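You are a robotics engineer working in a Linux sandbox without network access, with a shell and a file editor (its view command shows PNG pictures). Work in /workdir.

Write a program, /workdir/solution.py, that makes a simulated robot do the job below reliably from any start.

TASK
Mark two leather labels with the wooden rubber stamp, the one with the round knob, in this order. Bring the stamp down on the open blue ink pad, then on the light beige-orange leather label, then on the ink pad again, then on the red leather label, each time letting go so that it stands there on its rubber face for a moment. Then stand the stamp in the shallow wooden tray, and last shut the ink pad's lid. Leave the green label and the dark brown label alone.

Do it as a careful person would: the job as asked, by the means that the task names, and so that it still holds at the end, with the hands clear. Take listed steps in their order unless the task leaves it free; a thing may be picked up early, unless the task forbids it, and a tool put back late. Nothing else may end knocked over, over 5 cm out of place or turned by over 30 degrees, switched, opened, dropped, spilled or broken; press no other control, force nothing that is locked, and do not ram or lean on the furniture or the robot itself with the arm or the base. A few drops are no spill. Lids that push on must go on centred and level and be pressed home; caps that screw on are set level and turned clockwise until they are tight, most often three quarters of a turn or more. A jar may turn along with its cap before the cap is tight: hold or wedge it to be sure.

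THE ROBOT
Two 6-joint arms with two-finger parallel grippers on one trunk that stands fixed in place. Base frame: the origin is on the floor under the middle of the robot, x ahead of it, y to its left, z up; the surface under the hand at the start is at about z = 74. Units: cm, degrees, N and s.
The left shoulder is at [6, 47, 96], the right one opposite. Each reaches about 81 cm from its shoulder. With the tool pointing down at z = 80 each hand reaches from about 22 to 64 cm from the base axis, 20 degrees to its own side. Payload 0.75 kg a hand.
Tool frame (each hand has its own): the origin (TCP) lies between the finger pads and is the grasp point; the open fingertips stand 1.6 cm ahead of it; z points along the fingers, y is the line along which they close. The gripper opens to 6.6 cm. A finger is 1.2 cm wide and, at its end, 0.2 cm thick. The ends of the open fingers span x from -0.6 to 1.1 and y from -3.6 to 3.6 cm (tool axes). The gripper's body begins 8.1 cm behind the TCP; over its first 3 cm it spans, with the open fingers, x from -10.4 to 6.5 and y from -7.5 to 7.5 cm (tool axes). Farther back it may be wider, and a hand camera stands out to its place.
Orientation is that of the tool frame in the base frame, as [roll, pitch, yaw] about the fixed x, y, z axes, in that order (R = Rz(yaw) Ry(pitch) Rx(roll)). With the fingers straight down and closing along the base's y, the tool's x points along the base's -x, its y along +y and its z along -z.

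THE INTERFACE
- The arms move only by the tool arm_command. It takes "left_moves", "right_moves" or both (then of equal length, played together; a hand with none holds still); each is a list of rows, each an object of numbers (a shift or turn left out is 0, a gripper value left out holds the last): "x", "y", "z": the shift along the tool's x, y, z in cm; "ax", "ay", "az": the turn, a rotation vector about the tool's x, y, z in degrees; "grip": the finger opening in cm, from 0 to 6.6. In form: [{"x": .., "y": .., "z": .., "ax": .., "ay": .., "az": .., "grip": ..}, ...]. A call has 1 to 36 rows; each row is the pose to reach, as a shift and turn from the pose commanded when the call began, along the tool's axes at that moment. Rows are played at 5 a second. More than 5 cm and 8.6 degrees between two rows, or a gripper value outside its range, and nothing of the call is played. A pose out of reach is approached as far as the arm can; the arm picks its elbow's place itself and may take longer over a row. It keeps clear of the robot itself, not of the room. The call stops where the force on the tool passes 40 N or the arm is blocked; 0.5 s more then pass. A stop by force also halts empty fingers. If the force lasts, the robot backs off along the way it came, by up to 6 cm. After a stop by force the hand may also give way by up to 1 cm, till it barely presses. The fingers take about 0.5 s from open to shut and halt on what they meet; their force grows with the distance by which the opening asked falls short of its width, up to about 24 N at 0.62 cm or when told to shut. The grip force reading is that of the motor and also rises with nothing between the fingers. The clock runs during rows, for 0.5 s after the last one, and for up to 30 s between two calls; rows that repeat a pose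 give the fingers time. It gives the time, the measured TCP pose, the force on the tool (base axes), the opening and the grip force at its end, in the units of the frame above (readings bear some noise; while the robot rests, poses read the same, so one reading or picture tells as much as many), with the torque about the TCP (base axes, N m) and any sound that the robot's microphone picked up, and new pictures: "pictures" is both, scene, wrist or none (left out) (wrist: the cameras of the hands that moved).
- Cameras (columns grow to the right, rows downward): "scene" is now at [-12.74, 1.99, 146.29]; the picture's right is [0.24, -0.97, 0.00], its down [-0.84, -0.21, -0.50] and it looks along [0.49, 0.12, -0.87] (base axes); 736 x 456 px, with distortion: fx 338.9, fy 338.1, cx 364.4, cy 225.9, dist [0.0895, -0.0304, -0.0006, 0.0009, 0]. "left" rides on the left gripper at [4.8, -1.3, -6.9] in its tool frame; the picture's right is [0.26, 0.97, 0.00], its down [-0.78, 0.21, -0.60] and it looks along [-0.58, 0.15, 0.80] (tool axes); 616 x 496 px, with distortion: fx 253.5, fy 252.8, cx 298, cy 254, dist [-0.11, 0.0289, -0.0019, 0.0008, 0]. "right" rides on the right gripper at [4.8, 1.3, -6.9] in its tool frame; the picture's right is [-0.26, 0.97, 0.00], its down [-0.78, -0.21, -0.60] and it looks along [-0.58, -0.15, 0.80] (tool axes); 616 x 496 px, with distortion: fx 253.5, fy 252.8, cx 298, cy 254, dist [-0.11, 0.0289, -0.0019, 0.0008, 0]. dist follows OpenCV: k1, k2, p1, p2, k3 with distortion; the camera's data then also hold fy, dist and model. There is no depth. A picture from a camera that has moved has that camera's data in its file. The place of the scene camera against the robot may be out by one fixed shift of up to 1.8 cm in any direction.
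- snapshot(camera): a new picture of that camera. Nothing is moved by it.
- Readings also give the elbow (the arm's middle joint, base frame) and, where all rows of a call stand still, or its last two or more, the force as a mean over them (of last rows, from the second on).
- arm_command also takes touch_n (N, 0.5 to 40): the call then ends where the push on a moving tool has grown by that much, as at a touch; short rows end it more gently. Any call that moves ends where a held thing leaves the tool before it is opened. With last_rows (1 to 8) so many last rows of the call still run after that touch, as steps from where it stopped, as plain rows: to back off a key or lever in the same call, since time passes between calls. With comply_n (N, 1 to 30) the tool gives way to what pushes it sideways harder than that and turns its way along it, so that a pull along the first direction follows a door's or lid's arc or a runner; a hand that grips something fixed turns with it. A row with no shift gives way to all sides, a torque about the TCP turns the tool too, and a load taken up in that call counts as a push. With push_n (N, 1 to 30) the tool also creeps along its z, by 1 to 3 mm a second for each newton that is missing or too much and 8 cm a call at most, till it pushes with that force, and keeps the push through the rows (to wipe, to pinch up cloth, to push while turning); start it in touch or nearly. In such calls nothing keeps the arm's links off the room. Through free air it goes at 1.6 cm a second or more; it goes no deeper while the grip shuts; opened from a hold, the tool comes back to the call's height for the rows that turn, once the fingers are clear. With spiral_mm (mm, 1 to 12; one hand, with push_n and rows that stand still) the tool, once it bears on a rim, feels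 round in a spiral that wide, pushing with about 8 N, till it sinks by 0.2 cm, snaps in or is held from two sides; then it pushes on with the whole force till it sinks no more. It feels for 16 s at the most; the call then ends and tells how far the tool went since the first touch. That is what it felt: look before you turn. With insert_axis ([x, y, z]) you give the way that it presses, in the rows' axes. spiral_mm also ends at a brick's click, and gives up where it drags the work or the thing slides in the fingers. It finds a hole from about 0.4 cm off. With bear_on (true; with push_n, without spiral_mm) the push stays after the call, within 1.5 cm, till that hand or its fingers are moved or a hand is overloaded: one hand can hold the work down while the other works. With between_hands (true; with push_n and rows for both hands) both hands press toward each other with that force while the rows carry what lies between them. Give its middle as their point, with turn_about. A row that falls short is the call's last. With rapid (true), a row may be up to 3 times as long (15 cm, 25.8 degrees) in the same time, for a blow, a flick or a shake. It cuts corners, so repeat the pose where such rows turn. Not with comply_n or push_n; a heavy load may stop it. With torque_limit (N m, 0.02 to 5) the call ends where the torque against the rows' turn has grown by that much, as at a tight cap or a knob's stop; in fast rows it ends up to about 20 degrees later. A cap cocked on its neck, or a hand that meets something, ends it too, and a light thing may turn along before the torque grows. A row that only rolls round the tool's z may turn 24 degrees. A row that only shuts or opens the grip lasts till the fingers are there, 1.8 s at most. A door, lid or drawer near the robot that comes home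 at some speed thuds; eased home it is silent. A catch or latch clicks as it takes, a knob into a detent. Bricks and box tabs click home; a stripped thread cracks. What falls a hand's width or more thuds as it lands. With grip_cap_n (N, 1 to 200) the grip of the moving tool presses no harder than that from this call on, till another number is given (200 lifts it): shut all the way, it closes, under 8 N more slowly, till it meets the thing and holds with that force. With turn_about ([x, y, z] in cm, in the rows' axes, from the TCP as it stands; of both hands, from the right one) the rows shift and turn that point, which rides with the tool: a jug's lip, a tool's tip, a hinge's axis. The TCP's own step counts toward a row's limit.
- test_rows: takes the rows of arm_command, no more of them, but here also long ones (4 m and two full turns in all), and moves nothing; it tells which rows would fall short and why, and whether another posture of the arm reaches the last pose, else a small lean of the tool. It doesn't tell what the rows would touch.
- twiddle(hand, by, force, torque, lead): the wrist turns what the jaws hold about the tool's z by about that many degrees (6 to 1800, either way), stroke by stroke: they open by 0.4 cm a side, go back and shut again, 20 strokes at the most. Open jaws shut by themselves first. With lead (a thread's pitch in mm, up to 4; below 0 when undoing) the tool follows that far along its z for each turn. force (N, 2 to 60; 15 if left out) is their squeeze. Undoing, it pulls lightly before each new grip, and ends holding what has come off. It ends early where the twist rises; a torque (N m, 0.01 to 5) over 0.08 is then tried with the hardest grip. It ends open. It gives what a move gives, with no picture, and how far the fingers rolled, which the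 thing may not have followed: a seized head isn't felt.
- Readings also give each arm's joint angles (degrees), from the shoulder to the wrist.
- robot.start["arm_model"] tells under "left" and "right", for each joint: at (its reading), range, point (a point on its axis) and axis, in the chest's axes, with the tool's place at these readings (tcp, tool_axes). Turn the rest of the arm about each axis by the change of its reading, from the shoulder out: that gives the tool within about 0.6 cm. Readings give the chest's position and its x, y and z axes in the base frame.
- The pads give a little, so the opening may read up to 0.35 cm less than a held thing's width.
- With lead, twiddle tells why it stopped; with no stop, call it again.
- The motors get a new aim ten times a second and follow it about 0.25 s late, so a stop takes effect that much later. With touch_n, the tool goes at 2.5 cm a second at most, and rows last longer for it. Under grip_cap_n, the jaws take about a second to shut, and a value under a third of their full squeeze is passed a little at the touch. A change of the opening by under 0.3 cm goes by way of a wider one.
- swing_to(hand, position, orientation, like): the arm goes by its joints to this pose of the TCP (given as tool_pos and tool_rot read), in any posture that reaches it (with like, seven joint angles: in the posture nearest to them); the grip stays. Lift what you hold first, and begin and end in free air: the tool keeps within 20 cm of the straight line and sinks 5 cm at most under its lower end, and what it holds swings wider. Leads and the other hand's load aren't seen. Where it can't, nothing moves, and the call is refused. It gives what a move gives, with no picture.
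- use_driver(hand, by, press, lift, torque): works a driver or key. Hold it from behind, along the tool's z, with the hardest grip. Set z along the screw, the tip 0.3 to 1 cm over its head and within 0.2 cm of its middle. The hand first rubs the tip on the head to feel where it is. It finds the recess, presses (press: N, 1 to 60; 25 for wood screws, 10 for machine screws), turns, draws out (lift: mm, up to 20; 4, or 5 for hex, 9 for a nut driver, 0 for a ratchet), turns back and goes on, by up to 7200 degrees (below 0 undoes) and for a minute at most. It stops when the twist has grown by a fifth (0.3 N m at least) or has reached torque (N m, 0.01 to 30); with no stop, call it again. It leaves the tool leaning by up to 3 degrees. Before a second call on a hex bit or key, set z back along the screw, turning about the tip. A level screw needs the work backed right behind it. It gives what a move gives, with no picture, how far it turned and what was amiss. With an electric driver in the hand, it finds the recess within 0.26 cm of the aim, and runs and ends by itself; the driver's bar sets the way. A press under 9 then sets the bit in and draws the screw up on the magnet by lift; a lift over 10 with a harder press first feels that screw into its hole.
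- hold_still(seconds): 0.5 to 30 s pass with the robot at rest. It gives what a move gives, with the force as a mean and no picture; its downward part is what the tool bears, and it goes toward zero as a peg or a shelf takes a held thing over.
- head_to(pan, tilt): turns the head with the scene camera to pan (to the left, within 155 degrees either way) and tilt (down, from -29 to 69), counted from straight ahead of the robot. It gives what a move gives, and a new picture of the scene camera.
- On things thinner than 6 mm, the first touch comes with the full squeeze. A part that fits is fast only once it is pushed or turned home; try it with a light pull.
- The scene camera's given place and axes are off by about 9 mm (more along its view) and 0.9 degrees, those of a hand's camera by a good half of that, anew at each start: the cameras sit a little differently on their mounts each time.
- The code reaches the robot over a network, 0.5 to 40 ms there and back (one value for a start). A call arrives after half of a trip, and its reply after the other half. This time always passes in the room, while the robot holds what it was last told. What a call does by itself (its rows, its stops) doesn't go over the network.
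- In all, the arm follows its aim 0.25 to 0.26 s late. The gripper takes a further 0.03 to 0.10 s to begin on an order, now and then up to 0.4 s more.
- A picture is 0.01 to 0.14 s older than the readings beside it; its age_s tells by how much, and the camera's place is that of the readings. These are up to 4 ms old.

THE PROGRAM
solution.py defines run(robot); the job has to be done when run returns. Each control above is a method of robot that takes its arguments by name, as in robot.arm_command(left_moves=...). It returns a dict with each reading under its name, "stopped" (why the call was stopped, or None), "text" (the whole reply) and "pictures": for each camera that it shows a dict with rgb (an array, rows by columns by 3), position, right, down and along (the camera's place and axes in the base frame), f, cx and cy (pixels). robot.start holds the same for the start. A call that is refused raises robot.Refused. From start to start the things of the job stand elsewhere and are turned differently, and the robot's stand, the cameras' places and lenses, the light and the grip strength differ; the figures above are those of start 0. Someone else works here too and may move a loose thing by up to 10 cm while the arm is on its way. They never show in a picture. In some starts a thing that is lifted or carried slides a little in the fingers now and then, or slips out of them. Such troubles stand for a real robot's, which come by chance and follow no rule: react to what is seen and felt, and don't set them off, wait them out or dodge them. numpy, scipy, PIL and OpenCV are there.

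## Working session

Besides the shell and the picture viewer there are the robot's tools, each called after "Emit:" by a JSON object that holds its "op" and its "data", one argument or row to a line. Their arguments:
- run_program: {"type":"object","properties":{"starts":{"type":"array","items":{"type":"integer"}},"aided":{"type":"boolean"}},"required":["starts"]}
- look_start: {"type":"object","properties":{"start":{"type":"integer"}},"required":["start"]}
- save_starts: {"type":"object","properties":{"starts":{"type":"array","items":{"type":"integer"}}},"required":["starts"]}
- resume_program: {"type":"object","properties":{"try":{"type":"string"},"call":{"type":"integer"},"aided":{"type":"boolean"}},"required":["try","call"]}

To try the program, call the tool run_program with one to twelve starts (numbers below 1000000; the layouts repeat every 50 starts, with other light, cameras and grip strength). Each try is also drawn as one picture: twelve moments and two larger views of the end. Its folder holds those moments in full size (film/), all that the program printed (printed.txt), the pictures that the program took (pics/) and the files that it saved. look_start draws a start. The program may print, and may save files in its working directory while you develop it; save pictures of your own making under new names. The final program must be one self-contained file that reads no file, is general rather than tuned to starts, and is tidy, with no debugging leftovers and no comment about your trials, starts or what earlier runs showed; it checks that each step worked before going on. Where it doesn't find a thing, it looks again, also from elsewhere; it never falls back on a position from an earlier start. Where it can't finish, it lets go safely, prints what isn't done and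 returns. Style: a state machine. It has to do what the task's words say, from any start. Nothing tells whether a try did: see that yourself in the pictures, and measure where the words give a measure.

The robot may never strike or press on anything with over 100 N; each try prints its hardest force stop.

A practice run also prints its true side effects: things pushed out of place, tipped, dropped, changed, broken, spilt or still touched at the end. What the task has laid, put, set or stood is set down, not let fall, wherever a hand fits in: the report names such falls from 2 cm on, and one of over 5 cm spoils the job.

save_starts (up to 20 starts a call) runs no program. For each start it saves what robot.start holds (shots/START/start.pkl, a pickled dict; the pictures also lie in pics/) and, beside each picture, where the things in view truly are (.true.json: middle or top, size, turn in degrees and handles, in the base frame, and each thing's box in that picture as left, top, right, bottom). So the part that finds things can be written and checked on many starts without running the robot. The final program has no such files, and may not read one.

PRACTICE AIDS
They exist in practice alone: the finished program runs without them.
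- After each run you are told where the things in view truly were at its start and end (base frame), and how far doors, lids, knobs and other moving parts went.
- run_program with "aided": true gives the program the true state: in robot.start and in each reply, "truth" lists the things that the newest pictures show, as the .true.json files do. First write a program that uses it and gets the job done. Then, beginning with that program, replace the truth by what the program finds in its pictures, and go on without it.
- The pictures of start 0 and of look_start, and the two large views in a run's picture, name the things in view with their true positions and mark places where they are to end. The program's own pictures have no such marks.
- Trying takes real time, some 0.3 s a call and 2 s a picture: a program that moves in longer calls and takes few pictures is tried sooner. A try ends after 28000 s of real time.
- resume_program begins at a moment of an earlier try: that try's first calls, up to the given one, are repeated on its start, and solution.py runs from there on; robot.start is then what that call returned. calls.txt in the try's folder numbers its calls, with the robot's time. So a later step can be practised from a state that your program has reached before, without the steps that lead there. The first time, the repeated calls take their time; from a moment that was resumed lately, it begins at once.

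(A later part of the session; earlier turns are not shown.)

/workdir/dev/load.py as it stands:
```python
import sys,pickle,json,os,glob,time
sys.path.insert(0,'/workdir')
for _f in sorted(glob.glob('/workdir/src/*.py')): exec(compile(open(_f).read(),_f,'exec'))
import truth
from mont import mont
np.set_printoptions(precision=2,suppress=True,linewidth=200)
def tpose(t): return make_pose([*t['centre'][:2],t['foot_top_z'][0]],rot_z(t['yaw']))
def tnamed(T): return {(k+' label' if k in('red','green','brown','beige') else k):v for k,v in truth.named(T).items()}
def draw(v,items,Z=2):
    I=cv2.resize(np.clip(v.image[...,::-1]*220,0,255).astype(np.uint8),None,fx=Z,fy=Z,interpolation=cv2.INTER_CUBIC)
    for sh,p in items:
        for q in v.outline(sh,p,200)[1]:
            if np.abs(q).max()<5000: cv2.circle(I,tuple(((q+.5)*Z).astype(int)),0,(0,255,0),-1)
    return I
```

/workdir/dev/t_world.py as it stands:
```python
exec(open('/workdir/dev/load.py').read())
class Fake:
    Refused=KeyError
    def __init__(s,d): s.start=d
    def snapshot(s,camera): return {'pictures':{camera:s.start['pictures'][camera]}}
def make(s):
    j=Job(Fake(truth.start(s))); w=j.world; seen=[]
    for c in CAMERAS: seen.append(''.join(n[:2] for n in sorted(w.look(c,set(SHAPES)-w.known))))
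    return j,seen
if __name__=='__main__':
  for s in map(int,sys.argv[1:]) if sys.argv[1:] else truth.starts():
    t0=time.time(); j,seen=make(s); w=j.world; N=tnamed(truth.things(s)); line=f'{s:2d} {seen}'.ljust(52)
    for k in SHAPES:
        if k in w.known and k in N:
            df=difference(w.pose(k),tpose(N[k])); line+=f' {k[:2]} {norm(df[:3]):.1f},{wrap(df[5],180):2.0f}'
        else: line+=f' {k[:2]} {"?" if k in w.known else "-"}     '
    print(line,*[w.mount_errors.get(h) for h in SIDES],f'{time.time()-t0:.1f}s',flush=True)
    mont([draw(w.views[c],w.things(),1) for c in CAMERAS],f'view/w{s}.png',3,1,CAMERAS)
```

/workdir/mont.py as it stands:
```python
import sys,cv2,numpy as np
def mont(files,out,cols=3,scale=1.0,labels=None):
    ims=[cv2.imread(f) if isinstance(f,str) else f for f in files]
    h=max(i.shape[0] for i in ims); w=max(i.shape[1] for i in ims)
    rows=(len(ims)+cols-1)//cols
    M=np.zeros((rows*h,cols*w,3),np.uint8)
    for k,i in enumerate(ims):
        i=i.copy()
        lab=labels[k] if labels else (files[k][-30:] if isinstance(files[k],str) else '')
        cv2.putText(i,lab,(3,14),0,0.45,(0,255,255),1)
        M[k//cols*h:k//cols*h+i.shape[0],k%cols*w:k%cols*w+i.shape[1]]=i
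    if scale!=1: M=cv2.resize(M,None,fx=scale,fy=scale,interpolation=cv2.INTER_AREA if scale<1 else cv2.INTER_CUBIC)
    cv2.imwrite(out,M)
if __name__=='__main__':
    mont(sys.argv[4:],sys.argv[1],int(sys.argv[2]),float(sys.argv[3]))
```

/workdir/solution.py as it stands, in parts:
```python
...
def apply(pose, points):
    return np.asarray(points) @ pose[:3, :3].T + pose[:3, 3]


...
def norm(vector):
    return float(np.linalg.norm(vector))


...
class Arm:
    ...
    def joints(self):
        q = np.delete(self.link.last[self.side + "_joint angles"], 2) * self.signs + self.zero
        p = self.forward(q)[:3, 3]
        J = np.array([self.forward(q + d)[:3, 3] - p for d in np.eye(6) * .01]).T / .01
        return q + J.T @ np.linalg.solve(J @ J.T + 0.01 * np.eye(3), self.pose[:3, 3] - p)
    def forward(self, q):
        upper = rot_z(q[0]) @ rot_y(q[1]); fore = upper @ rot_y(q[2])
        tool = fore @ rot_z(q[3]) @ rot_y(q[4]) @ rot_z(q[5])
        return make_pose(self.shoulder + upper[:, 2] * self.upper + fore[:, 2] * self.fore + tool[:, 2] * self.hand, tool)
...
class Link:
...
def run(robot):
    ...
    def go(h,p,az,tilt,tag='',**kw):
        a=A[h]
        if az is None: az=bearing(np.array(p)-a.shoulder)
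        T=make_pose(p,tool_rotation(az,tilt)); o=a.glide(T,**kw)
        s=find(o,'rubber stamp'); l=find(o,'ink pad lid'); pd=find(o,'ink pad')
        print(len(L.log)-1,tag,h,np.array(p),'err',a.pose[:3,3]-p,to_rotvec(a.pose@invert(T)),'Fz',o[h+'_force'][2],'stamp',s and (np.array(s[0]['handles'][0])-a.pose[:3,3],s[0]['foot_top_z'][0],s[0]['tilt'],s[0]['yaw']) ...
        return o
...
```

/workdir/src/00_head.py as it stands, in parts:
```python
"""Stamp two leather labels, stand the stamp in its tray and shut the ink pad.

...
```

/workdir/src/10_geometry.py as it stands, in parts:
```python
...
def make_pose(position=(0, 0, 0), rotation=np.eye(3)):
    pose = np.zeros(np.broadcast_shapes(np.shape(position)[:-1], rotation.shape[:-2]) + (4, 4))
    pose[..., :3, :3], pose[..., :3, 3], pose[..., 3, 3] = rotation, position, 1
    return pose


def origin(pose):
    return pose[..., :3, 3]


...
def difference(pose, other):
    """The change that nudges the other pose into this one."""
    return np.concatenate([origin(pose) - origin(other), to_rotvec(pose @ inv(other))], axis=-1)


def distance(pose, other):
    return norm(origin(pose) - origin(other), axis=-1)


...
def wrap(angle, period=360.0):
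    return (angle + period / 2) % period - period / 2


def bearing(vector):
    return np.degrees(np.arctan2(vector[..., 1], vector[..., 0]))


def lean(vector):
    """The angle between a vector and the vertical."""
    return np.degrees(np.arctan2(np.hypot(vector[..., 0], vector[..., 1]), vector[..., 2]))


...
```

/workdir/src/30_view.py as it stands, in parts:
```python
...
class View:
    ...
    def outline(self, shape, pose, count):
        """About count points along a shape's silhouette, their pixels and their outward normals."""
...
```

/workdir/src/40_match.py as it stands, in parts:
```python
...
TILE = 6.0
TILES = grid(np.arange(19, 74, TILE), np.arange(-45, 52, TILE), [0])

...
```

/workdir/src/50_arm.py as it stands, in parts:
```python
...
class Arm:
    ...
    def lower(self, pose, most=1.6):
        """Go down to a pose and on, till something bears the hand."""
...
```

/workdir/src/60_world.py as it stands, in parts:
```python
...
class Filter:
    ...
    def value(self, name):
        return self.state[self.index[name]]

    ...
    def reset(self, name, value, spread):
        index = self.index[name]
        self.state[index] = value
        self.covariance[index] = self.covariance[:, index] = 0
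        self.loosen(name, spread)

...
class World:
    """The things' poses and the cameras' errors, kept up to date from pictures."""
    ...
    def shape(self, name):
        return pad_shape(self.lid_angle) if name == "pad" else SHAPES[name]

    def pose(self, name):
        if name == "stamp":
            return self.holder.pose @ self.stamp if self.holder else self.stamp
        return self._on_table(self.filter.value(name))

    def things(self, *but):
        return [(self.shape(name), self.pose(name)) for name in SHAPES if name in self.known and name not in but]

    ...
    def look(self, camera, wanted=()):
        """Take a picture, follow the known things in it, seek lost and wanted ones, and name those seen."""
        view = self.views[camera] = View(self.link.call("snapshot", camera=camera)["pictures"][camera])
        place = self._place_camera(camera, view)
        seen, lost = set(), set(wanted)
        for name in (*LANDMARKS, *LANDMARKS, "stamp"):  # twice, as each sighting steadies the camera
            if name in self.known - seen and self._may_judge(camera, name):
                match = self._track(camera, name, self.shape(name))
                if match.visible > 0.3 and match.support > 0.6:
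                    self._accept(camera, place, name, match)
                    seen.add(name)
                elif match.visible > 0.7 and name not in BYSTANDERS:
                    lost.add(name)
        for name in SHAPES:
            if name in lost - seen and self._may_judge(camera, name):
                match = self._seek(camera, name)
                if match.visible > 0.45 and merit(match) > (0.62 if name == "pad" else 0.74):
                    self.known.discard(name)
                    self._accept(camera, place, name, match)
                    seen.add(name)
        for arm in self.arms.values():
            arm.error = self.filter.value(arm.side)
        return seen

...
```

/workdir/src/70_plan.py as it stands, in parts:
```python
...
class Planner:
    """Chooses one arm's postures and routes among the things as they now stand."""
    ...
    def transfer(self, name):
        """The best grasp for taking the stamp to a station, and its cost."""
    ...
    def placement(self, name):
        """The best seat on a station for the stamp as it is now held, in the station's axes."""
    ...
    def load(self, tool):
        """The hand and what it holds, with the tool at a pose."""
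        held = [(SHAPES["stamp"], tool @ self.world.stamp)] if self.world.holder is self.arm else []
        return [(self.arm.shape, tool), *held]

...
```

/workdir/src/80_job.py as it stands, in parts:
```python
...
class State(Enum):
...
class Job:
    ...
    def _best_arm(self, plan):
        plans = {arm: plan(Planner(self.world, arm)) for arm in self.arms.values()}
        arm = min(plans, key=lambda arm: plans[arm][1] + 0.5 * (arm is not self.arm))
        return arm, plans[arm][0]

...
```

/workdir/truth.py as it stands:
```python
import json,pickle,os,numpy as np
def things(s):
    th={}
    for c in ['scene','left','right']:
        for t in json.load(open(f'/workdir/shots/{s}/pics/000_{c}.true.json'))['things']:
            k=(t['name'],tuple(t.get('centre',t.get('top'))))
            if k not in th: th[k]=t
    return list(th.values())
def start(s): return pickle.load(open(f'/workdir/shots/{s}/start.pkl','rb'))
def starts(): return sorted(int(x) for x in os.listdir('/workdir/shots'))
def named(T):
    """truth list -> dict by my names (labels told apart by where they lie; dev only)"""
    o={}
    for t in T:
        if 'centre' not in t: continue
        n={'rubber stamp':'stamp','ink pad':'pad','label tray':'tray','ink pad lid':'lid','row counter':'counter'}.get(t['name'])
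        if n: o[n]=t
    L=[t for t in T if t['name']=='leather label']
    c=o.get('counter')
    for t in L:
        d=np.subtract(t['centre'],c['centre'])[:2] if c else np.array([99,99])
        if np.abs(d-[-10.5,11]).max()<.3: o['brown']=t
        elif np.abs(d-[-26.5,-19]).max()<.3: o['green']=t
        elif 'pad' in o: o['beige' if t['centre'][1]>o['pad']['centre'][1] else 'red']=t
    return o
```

```bash
cd /workdir && sed -i 's/if match.visible > 0.45 and merit(match) > (0.62 if name == "pad" else 0.74):/if match.visible > 0.6 and merit(match) > (0.62 if name == "pad" else 0.8):/' src/60_world.py && sed -i 's/np.arange(19, 74, TILE), np.arange(-45, 52, TILE)/np.arange(19, 68, TILE), np.arange(-45, 46, TILE)/' src/40_match.py && cat > dev/mkplaces.py <<'E'
__name__='x'; exec(open('/workdir/dev/t_world.py').read())
out={}
for s in truth.starts():
    j,seen=make(s); w=j.world; N=tnamed(truth.things(s))
    out[s]=dict(poses={k:(tpose(N[k]) if k in N else w.pose(k)) for k in SHAPES if k in N or k in w.known},err={h:j.arms[h].error for h in SIDES},start={k:v for k,v in truth.start(s).items() if k!='pictures'})
    print(s,*out[s]['err'].values(),set(SHAPES)-w.known,max(distance(w.pose(k),tpose(N[k])) for k in w.known if k in N).round(1))
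pickle.dump(out,open('dev/places.pkl','wb'))
E
cat > dev/t_plan.py <<'E'
exec(open('/workdir/dev/load.py').read())
P=pickle.load(open('dev/places.pkl','rb'))
def setup(s):
    j=Job(type('R',(),dict(start=P[s]['start']))); w=j.world
    for k,p in P[s]['poses'].items():
        if k=='stamp': w.stamp=p
        else: w.filter.reset(k,[*origin(p)[:2],bearing(p[:,0])],[.1,.1,1])
        w.known.add(k)
    for h in SIDES: j.arms[h].error=P[s]['err'][h]
    return j,w
if __name__=='__main__':
  for s in map(int,sys.argv[1:]) if sys.argv[1:] else P:
    j,w=setup(s); line=f'{s:2d}'; t0=time.time()
    for st in STEPS:
        j.arm,g=j._best_arm(lambda p:p.transfer(st))
        if g is None:
            line+=f' | {st[:3]} NONE            '; w.stamp=w.pose(st)@make_pose(STATIONS[st].seat); continue
        c=Planner(w,j.arm).transfer(st)[1]
        w.holder=j.arm; w.stamp=inv(g); seat=Planner(w,j.arm).placement(st); w.holder=None; w.stamp=w.pose(st)@seat
        line+=f' | {st[:3]} {j.arm.side[0]} t{lean(-g[:3,2]):2.0f} a{wrap(bearing(seat[:,0]),180):3.0f} o{norm(origin(seat)[:2]):.0f} c{c:2.0f}'
    j.arm,sk=j._best_arm(Planner.lid_stroke)
    line+=' | lid '+('NONE' if sk is None else f'{j.arm.side[0]} t{lean(-sk[0][:3,2]):.0f} x{(inv(w.pose("pad"))@sk[0])[0,3]:.0f}')
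    print(line,f'{time.time()-t0:.0f}s',flush=True)
E
export OMP_NUM_THREADS=1 OPENBLAS_NUM_THREADS=1; python dev/mkplaces.py | cut -c1-130 | tail -38 && python dev/t_plan.py
```

```text
0 [ 0.13 -0.2   0.09 -0.51 -2.06  1.72] [ 0.07  0.03  0.3  -0.45 -0.8  -0.11] set() 0.5
1 [-0.06 -0.1  -0.18  0.41 -3.    1.11] [ 0.14  0.01  0.24 -0.27  0.58 -0.86] set() 0.7
2 [-0.07 -0.02  0.31 -0.01 -0.52  2.5 ] [ 0.02 -0.03  0.37  0.21  1.24 -2.89] {'green label'} 0.8
3 [-0.16 -0.08  0.19  1.18 -1.37  1.18] [-0.06 -0.02 -0.09 -1.16  1.74  0.44] set() 0.6
4 [ 0.08 -0.18  0.24 -0.38 -1.24  0.34] [ 0.25 -0.02  0.12 -1.7  -0.33 -1.04] set() 0.4
5 [-0.09  0.05  0.27  0.18  3.92 -3.33] [-0.02 -0.1   0.25 -0.69 -0.26 -2.61] set() 0.9
6 [-0.1   0.27  0.15  3.8   0.82 -1.8 ] [-0.42 -0.27  0.28  1.11  2.45 -1.61] set() 1.0
7 [-0.09 -0.02  0.22  0.03  1.08  2.45] [-0.05  0.04  0.44  1.7  -1.34  0.75] set() 1.0
8 [-0.12  0.3   0.3  -2.69  2.74 -0.26] [0. 0. 0. 0. 0. 0.] set() 2.4
9 [ 0.19  0.31 -0.11  5.97  2.11 -3.05] [ 0.15  0.33  0.17 -1.39 -2.22  1.7 ] set() 1.0
10 [-0.12 -0.04  0.33 -0.03  2.21 -0.01] [ 0.16 -0.15  0.11 -0.24 -0.28 -1.23] {'green label'} 0.5
11 [-0.37  0.23  0.24  0.75  2.24 -1.09] [-0.24 -0.05  0.28 -1.43  0.69 -1.18] set() 0.5
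12 [ 0.06 -0.13  0.21 -0.04 -1.73  3.01] [ 0.14  0.01  0.14 -1.99  0.32  1.19] set() 0.5
13 [-0.16 -0.11  0.16 -1.47 -0.53  2.48] [ 0.01  0.19  0.22 -3.07  1.15 -0.23] set() 0.4
14 [-0.1   0.07  0.09  0.05  0.51  1.15] [0. 0. 0. 0. 0. 0.] set() 0.7
15 [ 0.2  -0.18  0.22  3.26 -2.24 -0.22] [ 0.1  -0.04  0.36  1.16  1.48 -0.7 ] set() 0.6
16 [ 0.21 -0.32  0.16  0.67 -1.51 -0.59] [ 0.33  0.56  0.39  3.76 -4.6  -1.36] set() 1.5
17 [ 0.05 -0.12  0.4  -1.73 -2.26  0.58] [ 0.26 -0.2   0.16 -2.68  0.76  2.35] set() 0.8
18 [-0.1   0.    0.07 -0.4   0.85  1.44] [-0.17 -0.45  0.25 -2.99  1.51 -1.27] set() 0.4
19 [ 0.13 -0.09  0.26 -2.33 -2.51  6.79] [ 0.21 -0.09 -0.15 -1.92  0.82 -0.59] set() 0.5
20 [-0.02  0.23  0.11  1.35  1.73  0.37] [-0.05 -0.06  0.2   1.77 -0.18  1.5 ] set() 0.6
21 [-0.04 -0.22  0.22 -2.57  1.25 -4.44] [-0.09  0.01  0.06 -4.   -0.5  -0.96] set() 0.7
22 [-0.03  0.15  0.2   1.13 -1.89 -0.51] [-0.19 -0.01  0.45  2.91  0.69  1.76] set() 0.7
23 [-0.34  0.23  0.36 -3.08  1.75 -4.84] [-0.28 -0.18  0.19 -0.3   2.37  1.41] set() 0.2
24 [ 0.1   0.43  0.44  4.33  0.54 -1.51] [-0.21 -0.23  0.43  4.09  1.49 -1.48] set() 1.3
25 [ 0.01 -0.04  0.38 -1.56  1.11  2.67] [ 0.1   0.03  0.21  2.61 -0.95 -3.93] set() 0.7
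26 [ 0.12 -0.12  0.18 -0.23 -1.62  0.86] [ 0.26 -0.15  0.24 -1.69  1.09  1.4 ] set() 0.5
27 [ 0.23  0.    0.59 -4.19 -0.63 -1.41] [-0.   -0.15  0.34  3.33  0.76 -0.66] set() 1.3
28 [ 0.01 -0.17  0.05  4.1  -0.83 -2.36] [ 0.26 -0.11  0.08 -2.37  0.66  2.2 ] set() 0.5
29 [-0.1   0.2   0.05  2.55  1.04 -5.03] [-0.06 -0.35  0.1  -2.78  1.62  1.09] set() 0.2
30 [-0.01 -0.14  0.13 -0.38 -1.02  1.24] [ 0.04  0.2  -0.19  2.39 -0.82 -1.86] set() 1.2
31 [-0.01  0.08  0.16  3.2   0.27 -3.48] [-0.02 -0.08  0.13 -2.07  0.94  2.8 ] set() 0.4
32 [-0.04  0.14  0.74 -4.23  1.97 -1.9 ] [-0.15 -0.18  0.21  2.73 -1.61 -0.95] set() 0.7
33 [ 0.1   0.    0.2   0.31  0.09 -0.73] [ 0.07 -0.11  0.12 -0.9  -0.25  1.63] set() 0.5
34 [-0.03 -0.17  0.21 -0.34 -0.47  2.96] [ 0.24 -0.12 -0.06 -2.51  0.1  -2.34] set() 0.4
35 [ 0.06 -0.18  0.29  0.24 -1.39  1.94] [ 0.16 -0.03  0.38  2.91 -0.58 -1.72] set() 0.8
36 [ 0.12 -0.18  0.31 -1.99 -1.62  1.44] [ 0.04  0.14  0.59  4.4   0.27 -0.42] {'green label'} 1.1
37 [ 0.04 -0.32  0.35  1.51 -2.   -0.96] [ 0.23 -0.2   0.02 -3.73  1.    2.6 ] {'green label'} 0.4
 0 | pad l t20 a -5 o0 c 1 | bei l t10 a  0 o0 c 0 | pad l t10 a  0 o0 c 0 | red r t38 a  0 o0 c 2 | tra NONE             | lid l t10 x0 1s
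 1 | pad r t 0 a  0 o0 c 0 | bei l t10 a  0 o0 c 0 | pad l t10 a  0 o0 c 0 | red r t 0 a  0 o0 c 0 | tra r t45 a-60 o0 c 3 | lid l t10 x-0 2s
 2 | pad r t 0 a  0 o0 c 0 | bei l t 0 a  0 o0 c 0 | pad l t 0 a  0 o0 c 0 | red r t10 a  0 o0 c 0 | tra NONE             | lid l t0 x0 2s
 3 | pad l t30 a  0 o0 c 2 | bei l t10 a  0 o0 c 0 | pad l t10 a  0 o0 c 0 | red l t20 a  0 o0 c 0 | tra l t20 a 20 o0 c 1 | lid l t10 x-0 1s
 4 | pad r t 0 a  0 o0 c 0 | bei l t10 a  0 o0 c 0 | pad l t10 a  0 o0 c 0 | red r t10 a  0 o0 c 0 | tra r t52 a-25 o0 c 3 | lid l t0 x0 2s
 5 | pad r t10 a  0 o0 c 2 | bei l t 0 a  0 o0 c 0 | pad l t 0 a  0 o0 c 0 | red r t 0 a  0 o0 c 0 | tra r t52 a  0 o2 c12 | lid r t10 x-0 2s
 6 | pad l t10 a  0 o0 c 0 | bei l t10 a  0 o0 c 0 | pad l t10 a  0 o0 c 0 | red r t38 a  0 o0 c 2 | tra NONE             | lid r t38 x4 1s
 7 | pad r t38 a  0 o0 c 3 | bei l t10 a  0 o0 c 0 | pad l t10 a  0 o0 c 0 | red l t10 a  0 o0 c 0 | tra l t10 a 10 o0 c 0 | lid l t0 x-0 2s
 8 | pad r t30 a  0 o0 c 2 | bei l t 0 a  0 o0 c 0 | pad l t 0 a  0 o0 c 0 | red r t30 a  0 o0 c 1 | tra l t45 a 55 o0 c 4 | lid l t0 x-0 1s
 9 | pad r t30 a  0 o0 c 2 | bei l t10 a  0 o0 c 0 | pad l t10 a  0 o0 c 0 | red r t30 a  0 o0 c 2 | tra r t38 a  5 o0 c 3 | lid r t30 x4 2s
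10 | pad r t20 a  0 o0 c 1 | bei l t 0 a  0 o0 c 0 | pad l t 0 a  0 o0 c 0 | red l t 0 a  0 o0 c 0 | tra l t 0 a  5 o0 c 0 | lid l t0 x-0 2s
11 | pad r t10 a  0 o0 c 1 | bei l t 0 a  0 o0 c 0 | pad l t 0 a  0 o0 c 0 | red r t10 a  0 o0 c 1 | tra l t30 a  0 o0 c 3 | lid r t10 x-0 2s
12 | pad l t10 a  0 o0 c 1 | bei l t 0 a  0 o0 c 0 | pad l t 0 a  0 o0 c 0 | red r t30 a  0 o0 c 2 | tra l t52 a-65 o0 c 4 | lid l t0 x-0 1s
13 | pad r t20 a  0 o0 c 0 | bei l t 0 a  0 o0 c 0 | pad l t 0 a  0 o0 c 0 | red r t20 a  0 o0 c 0 | tra l t38 a-45 o0 c 2 | lid l t10 x0 2s
14 | pad r t30 a  0 o0 c 1 | bei l t10 a  0 o0 c 0 | pad l t10 a  0 o0 c 0 | red r t30 a  0 o0 c 1 | tra NONE             | lid l t10 x-0 1s
15 | pad r t10 a -5 o0 c 1 | bei l t10 a  0 o0 c 0 | pad l t10 a  0 o0 c 0 | red r t20 a  0 o0 c 1 | tra r t45 a  0 o2 c 4 | lid l t10 x0 2s
16 | pad l t10 a  0 o0 c 0 | bei l t 0 a  0 o0 c 0 | pad l t 0 a  0 o0 c 0 | red NONE             | tra NONE             | lid l t0 x0 1s
17 | pad r t10 a  0 o0 c 0 | bei l t10 a  0 o0 c 0 | pad l t10 a  0 o0 c 0 | red r t10 a  0 o0 c 0 | tra r t45 a  0 o2 c 6 | lid r t10 x0 2s
18 | pad r t20 a -5 o0 c 1 | bei l t10 a  0 o0 c 0 | pad l t10 a  0 o0 c 0 | red r t20 a  0 o0 c 1 | tra NONE             | lid l t0 x0 2s
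19 | pad r t20 a  5 o0 c 1 | bei l t10 a  0 o0 c 0 | pad l t10 a  0 o0 c 0 | red r t20 a  0 o0 c 1 | tra l t45 a 45 o0 c 2 | lid r t30 x4 2s
20 | pad r t20 a  0 o0 c 0 | bei l t20 a  0 o0 c 0 | pad l t20 a  0 o0 c 0 | red r t20 a  0 o0 c 1 | tra NONE             | lid l t20 x-0 1s
21 | pad l t10 a  0 o0 c 0 | bei l t 0 a  0 o0 c 0 | pad l t 0 a  0 o0 c 0 | red r t20 a  0 o0 c 1 | tra NONE             | lid l t10 x0 2s
22 | pad l t20 a  0 o0 c 1 | bei l t10 a  0 o0 c 0 | pad l t10 a  0 o0 c 0 | red l t10 a  0 o0 c 0 | tra l t 0 a-20 o0 c 0 | lid l t10 x0 2s
23 | pad r t10 a  0 o0 c 0 | bei l t10 a  0 o0 c 0 | pad l t10 a  0 o0 c 0 | red r t10 a  0 o0 c 0 | tra r t20 a  0 o0 c 1 | lid l t10 x0 2s
24 | pad r t20 a  0 o0 c 1 | bei l t 0 a  0 o0 c 0 | pad l t 0 a  0 o0 c 0 | red r t20 a  0 o0 c 1 | tra r t45 a-20 o0 c 2 | lid l t10 x0 2s
25 | pad r t20 a  0 o0 c 1 | bei l t10 a  0 o0 c 0 | pad l t10 a  0 o0 c 0 | red r t20 a  0 o0 c 1 | tra l t45 a-35 o0 c 2 | lid l t10 x0 2s
26 | pad r t10 a -5 o0 c11 | bei l t10 a  0 o0 c 0 | pad l t10 a  0 o0 c 0 | red r t10 a  0 o0 c 1 | tra r t45 a  0 o1 c 4 | lid r t10 x0 2s
27 | pad r t20 a  0 o0 c 1 | bei l t10 a  0 o0 c 0 | pad l t10 a  0 o0 c 0 | red r t30 a  0 o0 c 2 | tra NONE             | lid l t20 x0 1s
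28 | pad r t10 a  0 o0 c 1 | bei l t10 a  0 o0 c 0 | pad l t10 a  0 o0 c 0 | red r t10 a  0 o0 c 1 | tra r t45 a  0 o2 c 7 | lid l t10 x-0 2s
29 | pad r t 0 a  0 o0 c 0 | bei l t10 a  0 o0 c 0 | pad l t10 a  0 o0 c 0 | red r t10 a  0 o0 c 0 | tra r t20 a-15 o1 c 2 | lid l t10 x0 2s
30 | pad l t 0 a  0 o0 c 0 | bei l t 0 a  0 o0 c 0 | pad l t 0 a  0 o0 c 0 | red l t38 a  0 o0 c 3 | tra l t38 a 55 o0 c 2 | lid l t0 x0 2s
31 | pad r t 0 a  0 o0 c 0 | bei l t10 a  0 o0 c 0 | pad l t10 a  0 o0 c 0 | red r t 0 a  0 o0 c 0 | tra l t10 a 20 o0 c 1 | lid l t20 x-0 2s
32 | pad r t20 a  0 o0 c 1 | bei l t10 a  0 o0 c 0 | pad l t10 a  0 o0 c 0 | red r t20 a  0 o0 c 1 | tra NONE             | lid r t30 x0 2s
33 | pad r t20 a  0 o0 c 0 | bei l t 0 a  0 o0 c 0 | pad l t 0 a  0 o0 c 0 | red r t20 a  0 o0 c 1 | tra NONE             | lid l t10 x-0 2s
34 | pad l t10 a  0 o0 c 0 | bei l t 0 a  0 o0 c 1 | pad l t 0 a  0 o0 c 1 | red r t30 a  0 o0 c 1 | tra NONE             | lid l t0 x0 1s
35 | pad l t10 a  0 o0 c 0 | bei l t10 a  0 o0 c 0 | pad l t10 a  0 o0 c 0 | red r t30 a  0 o0 c 2 | tra NONE             | lid l t10 x-0 2s
36 | pad r t20 a  0 o0 c 1 | bei l t 0 a  0 o0 c 0 | pad l t 0 a  0 o0 c 0 | red l t10 a  0 o0 c 1 | tra l t10 a  0 o0 c 0 | lid l t10 x0 2s
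37 | pad r t 0 a  0 o0 c 0 | bei l t10 a  0 o0 c 0 | pad l t10 a  0 o0 c 0 | red r t 0 a  0 o0 c 0 | tra l t45 a 20 o0 c 4 | lid l t0 x0 2s
```

```bash
cd /workdir && cat > dev/wrap.py <<'E'


# ---- development logging (not part of the final program) ----
import pickle, traceback, copy as _cp, time as _time
np.set_printoptions(precision=2, suppress=True, linewidth=220)
_LOG = []; _LOOKS = []; _T = open('trace.txt', 'w')
def _p(*a): print(*a, file=_T, flush=True)
_call = Link.call
def _call2(self, control, **kw):
    r = _call(self, control, **kw); _LOG.append((control, kw, r))
    for l in r['text'].split('\n'):
        if 'heard' in l or 'reach' in l: _p('     !!', len(_LOG), l[:300])
    if r.get('stopped'): _p('     !! stopped', len(_LOG), r['stopped'])
    return r
Link.call = _call2
_look = World.look
def _look2(self, camera, wanted=()):
    before = _cp.deepcopy(dict(filter=(self.filter.state, self.filter.covariance), known=self.known, lid_angle=self.lid_angle, stamp=self.stamp, mount_errors=self.mount_errors, last_places=self.last_places))
    self._notes = []
    seen = _look(self, camera, wanted); r = _LOG[-1][2]; v = self.views[camera]
    rd = {k: x for k, x in self.link.readings.items() if k not in ('pictures', 'truth')}
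    _LOOKS.append(dict(call=len(_LOG), camera=camera, wanted=set(wanted), before=before, holder=self.holder and self.holder.side, picture=r['pictures'][camera], readings=rd, truth=r.get('truth'), seen=seen, pose=v.pose, error=self.filter.value(camera), poses={n: self.pose(n) for n in self.known}))
    line = f"  look {len(_LOOKS)-1} c{len(_LOG)} {camera} {' '.join(self._notes)} err {self.filter.value(camera).round(1)}"
    if 'stamp' in seen and camera != 'scene':
        h = inv(self.arms[camera].pose) @ self.pose('stamp'); line += f" knob {apply(h, KNOB)} lean {lean(self.pose('stamp')[:3,2]):.1f} z {self.pose('stamp')[2,3]:.2f}"
    st = [t for t in r.get('truth') or [] if t['name'] == 'rubber stamp']
    if st and 'stamp' in self.known: line += f" | true {st[0]['centre']} tilt {st[0]['tilt']} d {apply(self.pose('stamp'), KNOB) - st[0]['handles'][0]}"
    _p(line)
    I = np.clip(v.image[..., ::-1] * 220, 0, 255).astype(np.uint8).copy()
    for n in self.known:
        for q in v.outline(self.shape(n), self.pose(n), 200)[1]:
            if np.abs(q).max() < 5000: cv2.circle(I, tuple(np.round(q).astype(int)), 0, (0, 255, 0) if n in seen else (255, 0, 255), -1)
    cv2.imwrite(f'look{len(_LOOKS)-1:02d}.jpg', I if camera == 'scene' else I[::-1, ::-1])
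    return seen
World.look = _look2
def _note(fn, tag):
    def g(self, camera, name, *a, **k):
        m = fn(self, camera, name, *a, **k)
        if m.visible > .25 or tag: self._notes.append(f"{tag}{name[:2]}{m.visible*9.9:.0f}/{m.support*100:.0f}")
        return m
    return g
World._track = _note(World._track, ''); World._seek = _note(World._seek, 'S:')
def _state(name):
    fn = getattr(Job, name)
    def g(self):
        _p(f"{name.upper()} step {self.step} c{len(_LOG)} t{self.link.readings['time_s']} {self.arm.side} q {self.arm.joints.round(0)} w {self.arm.opening}")
        try: return fn(self)
        except Setback as e: _p('  SETBACK', e); raise
    setattr(Job, name, g)
for _s in State:
    if _s is not State.DONE: _state(_s.name.lower())
_follow = Arm.follow
def _follow2(self, path, in_touch=False):
    _follow(self, path, in_touch); d = difference(self.pose, self.forward(path[-1]))
    _p(f"    move c{len(_LOG)} {self.side} n{len(path)} to {origin(self.pose).round(1)} miss {d[:3]} {norm(d[3:]):.1f} dq {(self.joints - path[-1]).round(1)} F {self.link.readings[self.side + '_force']}")
Arm.follow = _follow2
_on = Job._stamp_on
def _on2(self, name, *a):
    r = _on(self, name, *a)
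    if 'stamp' in self.world.known:
        s = inv(self.world.pose(name)) @ self.world.pose('stamp'); line = f"  on {name} {r} {origin(s)} yaw {wrap(bearing(s[:,0]),180):.0f} lean {lean(s[:3,2]):.1f}"
        st = [t for t in _LOOKS[-1]['truth'] or [] if t['name'] == 'rubber stamp']
        if st:
            c = [t for l in _LOOKS[::-1] for t in l['truth'] if t['name'] in ('leather label', 'ink pad', 'label tray') and 'centre' in t and norm(np.subtract(t['centre'], st[0]['centre'])[:2]) < 4.5]
            if c: line += f" | TRUE {np.subtract(st[0]['centre'], c[0]['centre'])[:2]} foot {st[0]['foot_top_z'][0]} yaw {wrap(st[0]['yaw'] - c[0]['yaw'], 180)} tilt {st[0]['tilt']}"
        _p(line)
    return r
Job._stamp_on = _on2
def run(robot):
    t0 = _time.time()
    try: Job(robot).run()
    except Exception: traceback.print_exc(); _p(traceback.format_exc())
    finally:
        print('looks', len(_LOOKS), 'calls', len(_LOG), 'real', round(_time.time() - t0))
        for l in _LOOKS: l['picture'] = dict(l['picture'], rgb=cv2.imencode('.png', l['picture']['rgb'])[1])
        pickle.dump(dict(looks=_LOOKS, calls=[(c, k, {a: b for a, b in r.items() if a != 'pictures'}) for c, k, r in _LOG]), open('log.pkl', 'wb'))
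E
cat > build.sh <<'E'
#!/bin/bash
cd /workdir; cat src/*.py > solution.py; [ "$1" = final ] || cat dev/wrap.py >> solution.py
python -m py_compile solution.py && wc -l solution.py
E
cat > lk.py <<'E'
import sys,glob
from mont import mont
run=glob.glob(f'/workdir/runs/{int(sys.argv[1]):03d}_*')[0]
ids=[]
for a in sys.argv[4:]: ids+=list(range(int(a.split('-')[0]),int(a.split('-')[-1])+1))
mont([f'{run}/look{i:02d}.jpg' for i in ids],'view/a.png',int(sys.argv[2]),float(sys.argv[3]),[str(i) for i in ids])
E
chmod +x build.sh; ./build.sh; df -h /workdir | tail -1
```

```text
1390 solution.py
/dev/vda        252G  2.1G   80G   3% /
```

Emit:
{"op": "run_program", "data": {
  "starts": [13],
  "aided": true
}}

```text
start 13: the program ran to its end; ended at 308 s after 209 calls; force stops 0; side effects: none; picture: runs/008_start13/film.png
truly, at the start (base frame, cm): rubber stamp middle [28.4, -5.9, 77.9], turned 19.0 degrees; ink pad middle [36.0, 6.3, 74.6], turned -5.0 degrees; leather label middle [45.3, 25.3, 74.2], turned 117.0 degrees; leather label middle [43.7, -9.2, 74.2], turned 113.0 degrees; label tray top [33.8, 23.5, 74.5], turned 2.0 degrees; ink pad lid middle [36.5, 12.0, 78.7], turned to 115.0 degrees (shut 0.0, open 115.0); leather label middle [26.6, 3.0, 74.2], turned -90.0 degrees; leather label middle [42.6, 33.0, 74.2], turned -90.0 degrees; label tray middle [33.8, 23.5, 74.7], turned 2.0 degrees; care card middle [52.1, -5.0, 74.0], turned -103.0 degrees; row counter plus key middle [51.2, 23.3, 76.0], slid to -0.0 (shut 0.0, open 0.2); row counter clear key middle [51.2, 20.3, 76.0], slid to -0.0 (shut 0.0, open 0.2); row counter middle [53.1, 22.0, 74.9], turned -90.0 degrees; pale yarn ball middle [59.0, 42.8, 78.0],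 turned -90.0 degrees; mobile phone middle [55.1, 9.5, 74.4], turned -73.0 degrees; granny square middle [60.0, -23.0, 74.3], its own corners [[52.1, -20.0, 74.3], [57.0, -30.9, 74.3], [67.9, -26.1, 74.3], [63.0, -15.1, 74.3]], 100% lying open
truly, at the end (base frame, cm): rubber stamp middle [34.0, 23.6, 78.4], turned -43.0 degrees; ink pad middle [36.0, 6.3, 74.6], turned -5.0 degrees; leather label middle [45.3, 25.3, 74.2], turned 117.0 degrees; leather label middle [43.7, -9.2, 74.2], turned 113.0 degrees; label tray top [33.8, 23.5, 74.5], turned 2.0 degrees; ink pad lid middle [36.5, 12.0, 78.7], turned to 115.0 degrees (shut 0.0, open 115.0); leather label middle [42.6, 33.0, 74.2], turned -90.0 degrees; stitch chart middle [38.5, 63.2, 74.0], its own corners [[30.5, 70.5, 74.0], [30.6, 55.9, 74.0], [46.4, 56.0, 74.0], [46.3, 70.6, 74.0]], 100% lying open; label tray middle [33.8, 23.5, 74.7], turned 2.0 degrees; pale yarn ball middle [59.0, 42.8, 78.0], turned -90.0 degrees; bead bowl middle [58.0, -39.0, 76.6], turned -90.0 degrees; yarn scale tare button middle [53.8, -61.4, 75.9], slid to -0.0 (shut 0.0, open 0.2); mottled yarn ball middle [61.4, 51.6, 78.3], turned -90.0 degrees; crochet hook middle [39.5, 72.7, 75.4], turned -8.0 degrees; row counter plus key middle [51.2, 23.3, 76.0], slid to -0.0 (shut 0.0, open 0.2); yarn ball middle [39.5, 77.0, 78.8], turned -90.0 degrees
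truly, parts that move: ink pad lid turns from 0 (shut) to 115 (open) degrees: 115 at the start, 115 to 115 on the way, 115 at the end; row counter plus key slides from 0 (shut) to 2 (open) mm: -0 at the start, -0 to -0 on the way, -0 at the end; row counter clear key slides from 0 (shut) to 2 (open) mm: -0 at the start, -0 to -0 on the way, -0 at the end; yarn scale tare button slides from 0 (shut) to 2 (open) mm: -0 at the start, -0 to -0 on the way, -0 at the end
The stamp stood on the pad.
The stamp stood on the beige label.
The stamp stood on the pad.
The stamp stood on the red label.
LET_STAND: the stamp does not stand on the tray
APPROACH: no hand can take the stamp to the tray
Not found: stamp
Not done: stamp on the tray, lid shut
looks 60 calls 209 real 359
```

```bash
cd /workdir && head -48 runs/008_start13/trace.txt | cut -c1-230; grep -E "  on |!!" runs/008_start13/trace.txt; grep -n "step 4" runs/008_start13/trace.txt; python lk.py 8 4 0.75 4-9 32-41
```

```text
PREPARE step 0 c0 t0.0 right q [54. 36. 51. -0. 93. 54.] w 6.63
  look 0 c2 scene S:pa10/100 S:tr10/99 S:st10/100 S:re10/100 S:gr10/100 S:br10/100 S:be10/100 err [-0.  -0.  -0.8  0.1  0.2 -0. ] | true [28.4, -5.9, 77.9] tilt 0 d [-2.07  0.75  0.19]
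  look 1 c3 left pa6/96 tr8/100 re4/100 br10/100 be10/100 err [-0.3 -0.1  0.1 -1.6 -0.5  2.4] | true [28.4, -5.9, 77.9] tilt 0 d [-2.07  0.75  0.19]
  look 2 c4 right pa10/95 re10/100 gr5/100 be10/100 st10/96 err [ 0.   0.2  0.2 -3.   1.1 -0.2] knob [ 6.78  3.86 21.84] lean 0.1 z 73.96 | true [28.4, -5.9, 77.9] tilt 0 d [-0.4   0.11 -0.04]
    move c5 left n12 to [33.1 46.  98.4] miss [ 0.12 -0.02  0.41] 0.8 dq [ 0.1 -0.5 -0.4 -0.2  0.1  0. ] F [13.0, -2.5, 2.8]
    move c6 right n18 to [ 32.9 -45.9  98.1] miss [-0.06  0.12  0.14] 1.2 dq [-0.4 -0.5  0.3  1.  -0.2 -0.5] F [12.0, 1.4, 3.8]
  look 3 c7 scene pa10/100 tr10/98 re10/100 gr10/100 br10/100 be10/100 st10/100 err [ 1.5 -0.2 -1.1  0.1  0.1 -0.6] | true [28.4, -5.9, 77.9] tilt 0 d [-0.47  0.17 -0.01]
SURVEY step 0 c7 t12.8 right q [ -1.  -4. 111.   4.  72. -52.] w 6.63
APPROACH step 0 c7 t12.8 right q [ -1.  -4. 111.   4.  72. -52.] w 6.63
    move c10 right n19 to [27.2 -7.3 86.4] miss [-0.03 -0.06  0.14] 0.6 dq [ 0.2 -0.3  0.1 -1.   0.1  0.6] F [-5.8, -10.9, 2.4]
  look 4 c11 right pa10/94 re10/100 gr8/96 st10/100 err [-0.1  0.6 -0.  -3.   1.   1.5] knob [ 0.31 -0.48  6.37] lean 0.5 z 73.98 | true [28.4, -5.9, 77.9] tilt 0 d [-0.37  0.24 -0.02]
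GRASP step 0 c11 t19.8 right q [ 59.  28. 100.   9.  32. -16.] w 5.01
    move c12 right n7 to [28.  -5.6 80. ] miss [-0.08  0.09 -0.12] 0.3 dq [ 0.2  0.3 -0.3 -0.4  0.3  0.4] F [-6.8, -10.7, 4.9]
  look 5 c13 right pa8/89 re10/100 gr4/60 gr4/60 st9/95 err [-0.   0.8 -0.1 -2.8  0.8  1.6] knob [ 0.03 -0.27 -0.15] lean 0.5 z 73.90 | true [28.4, -5.9, 77.9] tilt 0 d [-0.37  0.27 -0.1 ]
    move c14 right n1 to [28.  -5.5 79.9] miss [ 0.    0.15 -0.13] 0.1 dq [ 0.1  0.4 -0.3  0.2 -0.1 -0.1] F [7.6, 14.3, -6.6]
    move c15 right n1 to [28.  -5.6 79.9] miss [ 0.   -0.03 -0.06] 0.4 dq [-0.   0.   0.1 -0.  -0.2 -0.4] F [6.3, 12.1, -8.9]
  look 6 c16 right pa8/89 re10/100 gr4/31 gr4/31 st10/95 err [-0.1  0.8 -0.1 -2.7  0.8  1.6] knob [-0.05  0.01 -0.07] lean 0.4 z 73.92 | true [28.4, -5.9, 77.9] tilt 0 d [-0.4   0.26 -0.08]
    move c19 right n4 to [28.  -5.8 83.4] miss [-0.06 -0.12 -0.08] 0.4 dq [ 0.   0.  -0.  -0.4  0.4  0.2] F [-1.3, -2.9, -10.9]
  look 7 c20 right pa3/83 re10/100 gr9/100 pa3/80 st9/83 err [-0.1  0.7 -0.1 -2.8  0.8  1.7] knob [-0.11  0.09 -0.03] lean 1.0 z 77.35 | true [28.4, -6.0, 81.3] tilt 1 d [-0.44  0.3  -0.05]
CARRY step 0 c20 t27.3 right q [ 59.  34.  97.   9.  30. -15.] w 2.78
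    move c21 right n6 to [35.8  3.1 85. ] miss [-0.11 -0.16 -0.36] 0.2 dq [-0.1 -0.1  0.9  0.4 -0.8 -0.3] F [-10.3, -18.0, 0.9]
  look 8 c22 right pa7/82 tr6/96 re9/97 st8/91 err [ 0.   0.4  0.  -3.1  0.6  1.6] knob [-0.06  0.08  0.01] lean 0.5 z 79.04 | true [36.3, 3.0, 83.0] tilt 0 d [-0.23  0.1  -0.06]
SET_DOWN step 0 c22 t29.3 right q [60. 51. 62. -4. 47. 19.] w 2.73
    move c23 right n2 to [35.9  6.2 84.4] miss [ 0.   -0.08  0.  ] 0.2 dq [ 0.  -0.1  0.2 -0.3 -0.1  0.3] F [-10.3, -20.5, -0.1]
    move c24 right n2 to [35.9  6.4 82.5] miss [ 0.01  0.06 -0.09] 0.4 dq [ 0.   0.4 -0.7 -0.1  0.6  0. ] F [3.2, 4.9, 5.5]
  look 9 c25 right pa6/88 tr5/84 st8/87 err [ 0.   0.4  0.  -3.   0.7  1.7] knob [ 0.    0.1  -0.06] lean 1.3 z 76.47 | true [36.1, 6.3, 80.4] tilt 0 d [-0.2   0.1  -0.03]
    move c26 right n1 to [35.9  6.5 82.4] miss [-0.08  0.17  0.21] 0.3 dq [ 0.1  0.  -0.5  0.1  0.4  0.2] F [-12.8, -22.8, 1.4]
    move c27 right n1 to [35.8  6.4 81.8] miss [-0.14  0.03 -0.31] 0.2 dq [ 0.1  0.1  0.5  0.1 -0.7  0. ] F [8.4, 18.0, -1.3]
    move c28 right n1 to [36.   6.4 82.3] miss [0.06 0.04 0.11] 0.2 dq [-0.1  0.  -0.3  0.1  0.2 -0.2] F [-4.6, -6.9, -5.8]
    move c29 right n2 to [36.1  6.3 81.5] miss [ 0.09 -0.05 -0.09] 0.3 dq [-0.   0.1 -0.1 -0.2  0.  -0.1] F [2.2, 2.5, 4.2]
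    move c30 right n1 to [36.1  6.3 81.3] miss [ 0.11 -0.01  0.09] 0.3 dq [-0.   0.  -0.2 -0.3  0.2 -0.1] F [0.9, -0.3, 5.3]
    move c31 right n1 to [36.1  6.4 81.3] miss [0.15 0.1  0.39] 0.5 dq [ 0.  -0.2 -0.3 -0.3  0.1 -0.1] F [2.8, 4.3, 7.6]
  look 10 c33 right pa6/96 tr3/72 st7/95 err [ 0.1  0.4  0.1 -3.   0.9  1.7] knob [-0.01  0.06 -0.02] lean 1.3 z 75.30 | true [36.2, 6.3, 79.2] tilt 2 d [-0.12  0.11  0.  ]
  on pad True [ 0.23 -0.09  1.3 ] yaw 1 lean 1.3 | TRUE [0.2 0. ] foot 75.3 yaw 1.0 tilt 2
LET_STAND step 0 c33 t37.1 right q [61. 61. 49. -4. 51. 19.] w 2.73
    move c36 right n7 to [35.   5.3 87.1] miss [ 0.05 -0.05 -0.61] 0.6 dq [-0.   0.8 -0.3 -0.1  0.2 -0.1] F [8.7, 15.1, -4.9]
  look 11 c38 right pa8/95 tr5/96 re8/100 be3/90 be3/90 st10/97 err [ 0.1  0.3  0.1 -3.2  0.8  1.3] knob [0.42 0.22 5.91] lean 0.7 z 75.32 | true [36.2, 6.2, 79.2] tilt 0 d [-0.21  0.12  0.02]
  on pad True [ 0.2  -0.11  1.32] yaw 1 lean 0.7 | TRUE [ 0.2 -0.1] foot 75.3 yaw 1.0 tilt 0
SURVEY step 1 c38 t42.8 right q [62. 54. 52. -4. 57. 19.] w 5.02
APPROACH step 1 c38 t42.8 right q [62. 54. 52. -4. 57. 19.] w 5.02
    move c40 right n24 to [ 32.8 -45.9  98.3] miss [-0.17  0.11  0.26] 1.6 dq [-0.6 -1.2  0.6  1.2 -0.4 -1.2] F [13.0, 1.3, 0.3]
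    move c43 left n19 to [36.   6.3 87.5] miss [ 0.1   0.01 -0.42] 0.6 dq [-0.1  0.6 -0.2  0.4 -0.1 -0.1] F [-10.9, 16.2, 0.5]
  look 12 c44 left pa8/91 tr6/94 re3/0 br10/100 be10/100 re3/0 st10/99 err [-0.1 -0.3  0.1 -1.3 -0.7  3.3] knob [-0.05  0.11  5.99] lean 1.0 z 75.38 | true [36.2, 6.2, 79.2] tilt 0 d [-0.07  0.13  0.08]
GRASP step 1 c44 t55.4 left q [-54.  47.  61.   3.  72. -43.] w 5.0
    move c45 left n6 to [36.1  6.4 81.4] miss [-0.    0.04 -0.05] 0.5 dq [-0.1  0.1 -0.1  0.3  0.2 -0.5] F [2.5, -5.2, 5.4]
  look 13 c46 left pa7/90 br7/100 be3/100 st10/100 err [-0.1 -0.3  0.1 -1.2 -0.7  3.4] knob [-0.06 -0.01  0.04] lean 0.4 z 75.25 | true [36.2, 6.2, 79.2] tilt 0 d [-0.02  0.16 -0.05]
    move c49 left n4 to [36.1  6.7 84. ] miss [-0.07  0.28 -0.85] 1.2 dq [0.  0.9 0.1 0.3 0.  0.3] F [-0.7, 1.3, -8.9]
  look 14 c50 left pa8/94 tr3/98 re4/91 br10/99 be10/100 st8/90 err [-0.1 -0.3  0.1 -1.2 -0.8  3.4] knob [-0.06  0.01  0.03] lean 0.7 z 77.83 | true [36.1, 6.7, 81.9] tilt 0 d [-0.01  0.05 -0.07]
  on pad True [ 0.23 -0.09  1.3 ] yaw 1 lean 1.3 | TRUE [0.2 0. ] foot 75.3 yaw 1.0 tilt 2
  on pad True [ 0.2  -0.11  1.32] yaw 1 lean 0.7 | TRUE [ 0.2 -0.1] foot 75.3 yaw 1.0 tilt 0
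  on beige label True [-0.11  0.07  0.1 ] yaw 0 lean 2.0 | TRUE [0. 0.] foot 74.3 yaw 0.0 tilt 1
  on beige label True [-0.08  0.03  0.05] yaw 0 lean 0.4 | TRUE [0. 0.] foot 74.3 yaw 0.0 tilt 0
  on pad True [ 0.15 -0.17  1.24] yaw -0 lean 0.3 | TRUE [ 0.1 -0.2] foot 75.3 yaw 0.0 tilt 1
  on pad True [ 0.21 -0.12  1.4 ] yaw 1 lean 1.0 | TRUE [ 0.2 -0.1] foot 75.3 yaw 1.0 tilt 0
  on red label True [0.01 0.02 0.26] yaw 0 lean 0.4 | TRUE [-0.1  0. ] foot 74.3 yaw 1.0 tilt 1
  on red label True [ 0.13 -0.    0.23] yaw 0 lean 0.2 | TRUE [-0.1  0.1] foot 74.3 yaw 1.0 tilt 0
  on tray True [ 0.35 -0.09  0.5 ] yaw -44 lean 0.7 | TRUE [0.2 0.1] foot 74.5 yaw -44.0 tilt 2
126:SURVEY step 4 c123 t137.6 right q [47. 38. 81. -9. 41. 32.] w 5.02
127:APPROACH step 4 c123 t137.6 right q [47. 38. 81. -9. 41. 32.] w 5.02
131:GRASP step 4 c127 t148.3 left q [-54.  55.  59. -11.  30.  20.] w 5.0
141:CARRY step 4 c138 t157.2 left q [-55.  62.  51.  -9.  26.  17.] w 2.69
144:SET_DOWN step 4 c141 t164.1 left q [-41.   2. 149. -25. -11.  22.] w 2.69
156:LET_STAND step 4 c152 t172.9 left q [-42.  25. 133.  -9. -17.  10.] w 2.69
160:RECOVER step 4 c157 t178.9 left q [-42.   8. 138. -17.  -6.  18.] w 4.99
163:SURVEY step 4 c162 t185.4 left q [-41. -11. 140.   3.  10.  -2.] w 4.99
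184:APPROACH step 4 c182 t239.9 left q [ -4.  -2. 110.   1.  73.  49.] w 4.99
186:RECOVER step 4 c182 t239.9 left q [ -4.  -2. 110.   1.  73.  49.] w 4.99
189:SURVEY step 4 c187 t246.8 left q [ -3.  -5. 100.   1.  85.  50.] w 4.99
212:GIVE_UP step 4 c209 t308.1 left q [ -3.  -3. 110.   1.  74.  50.] w 4.99
```

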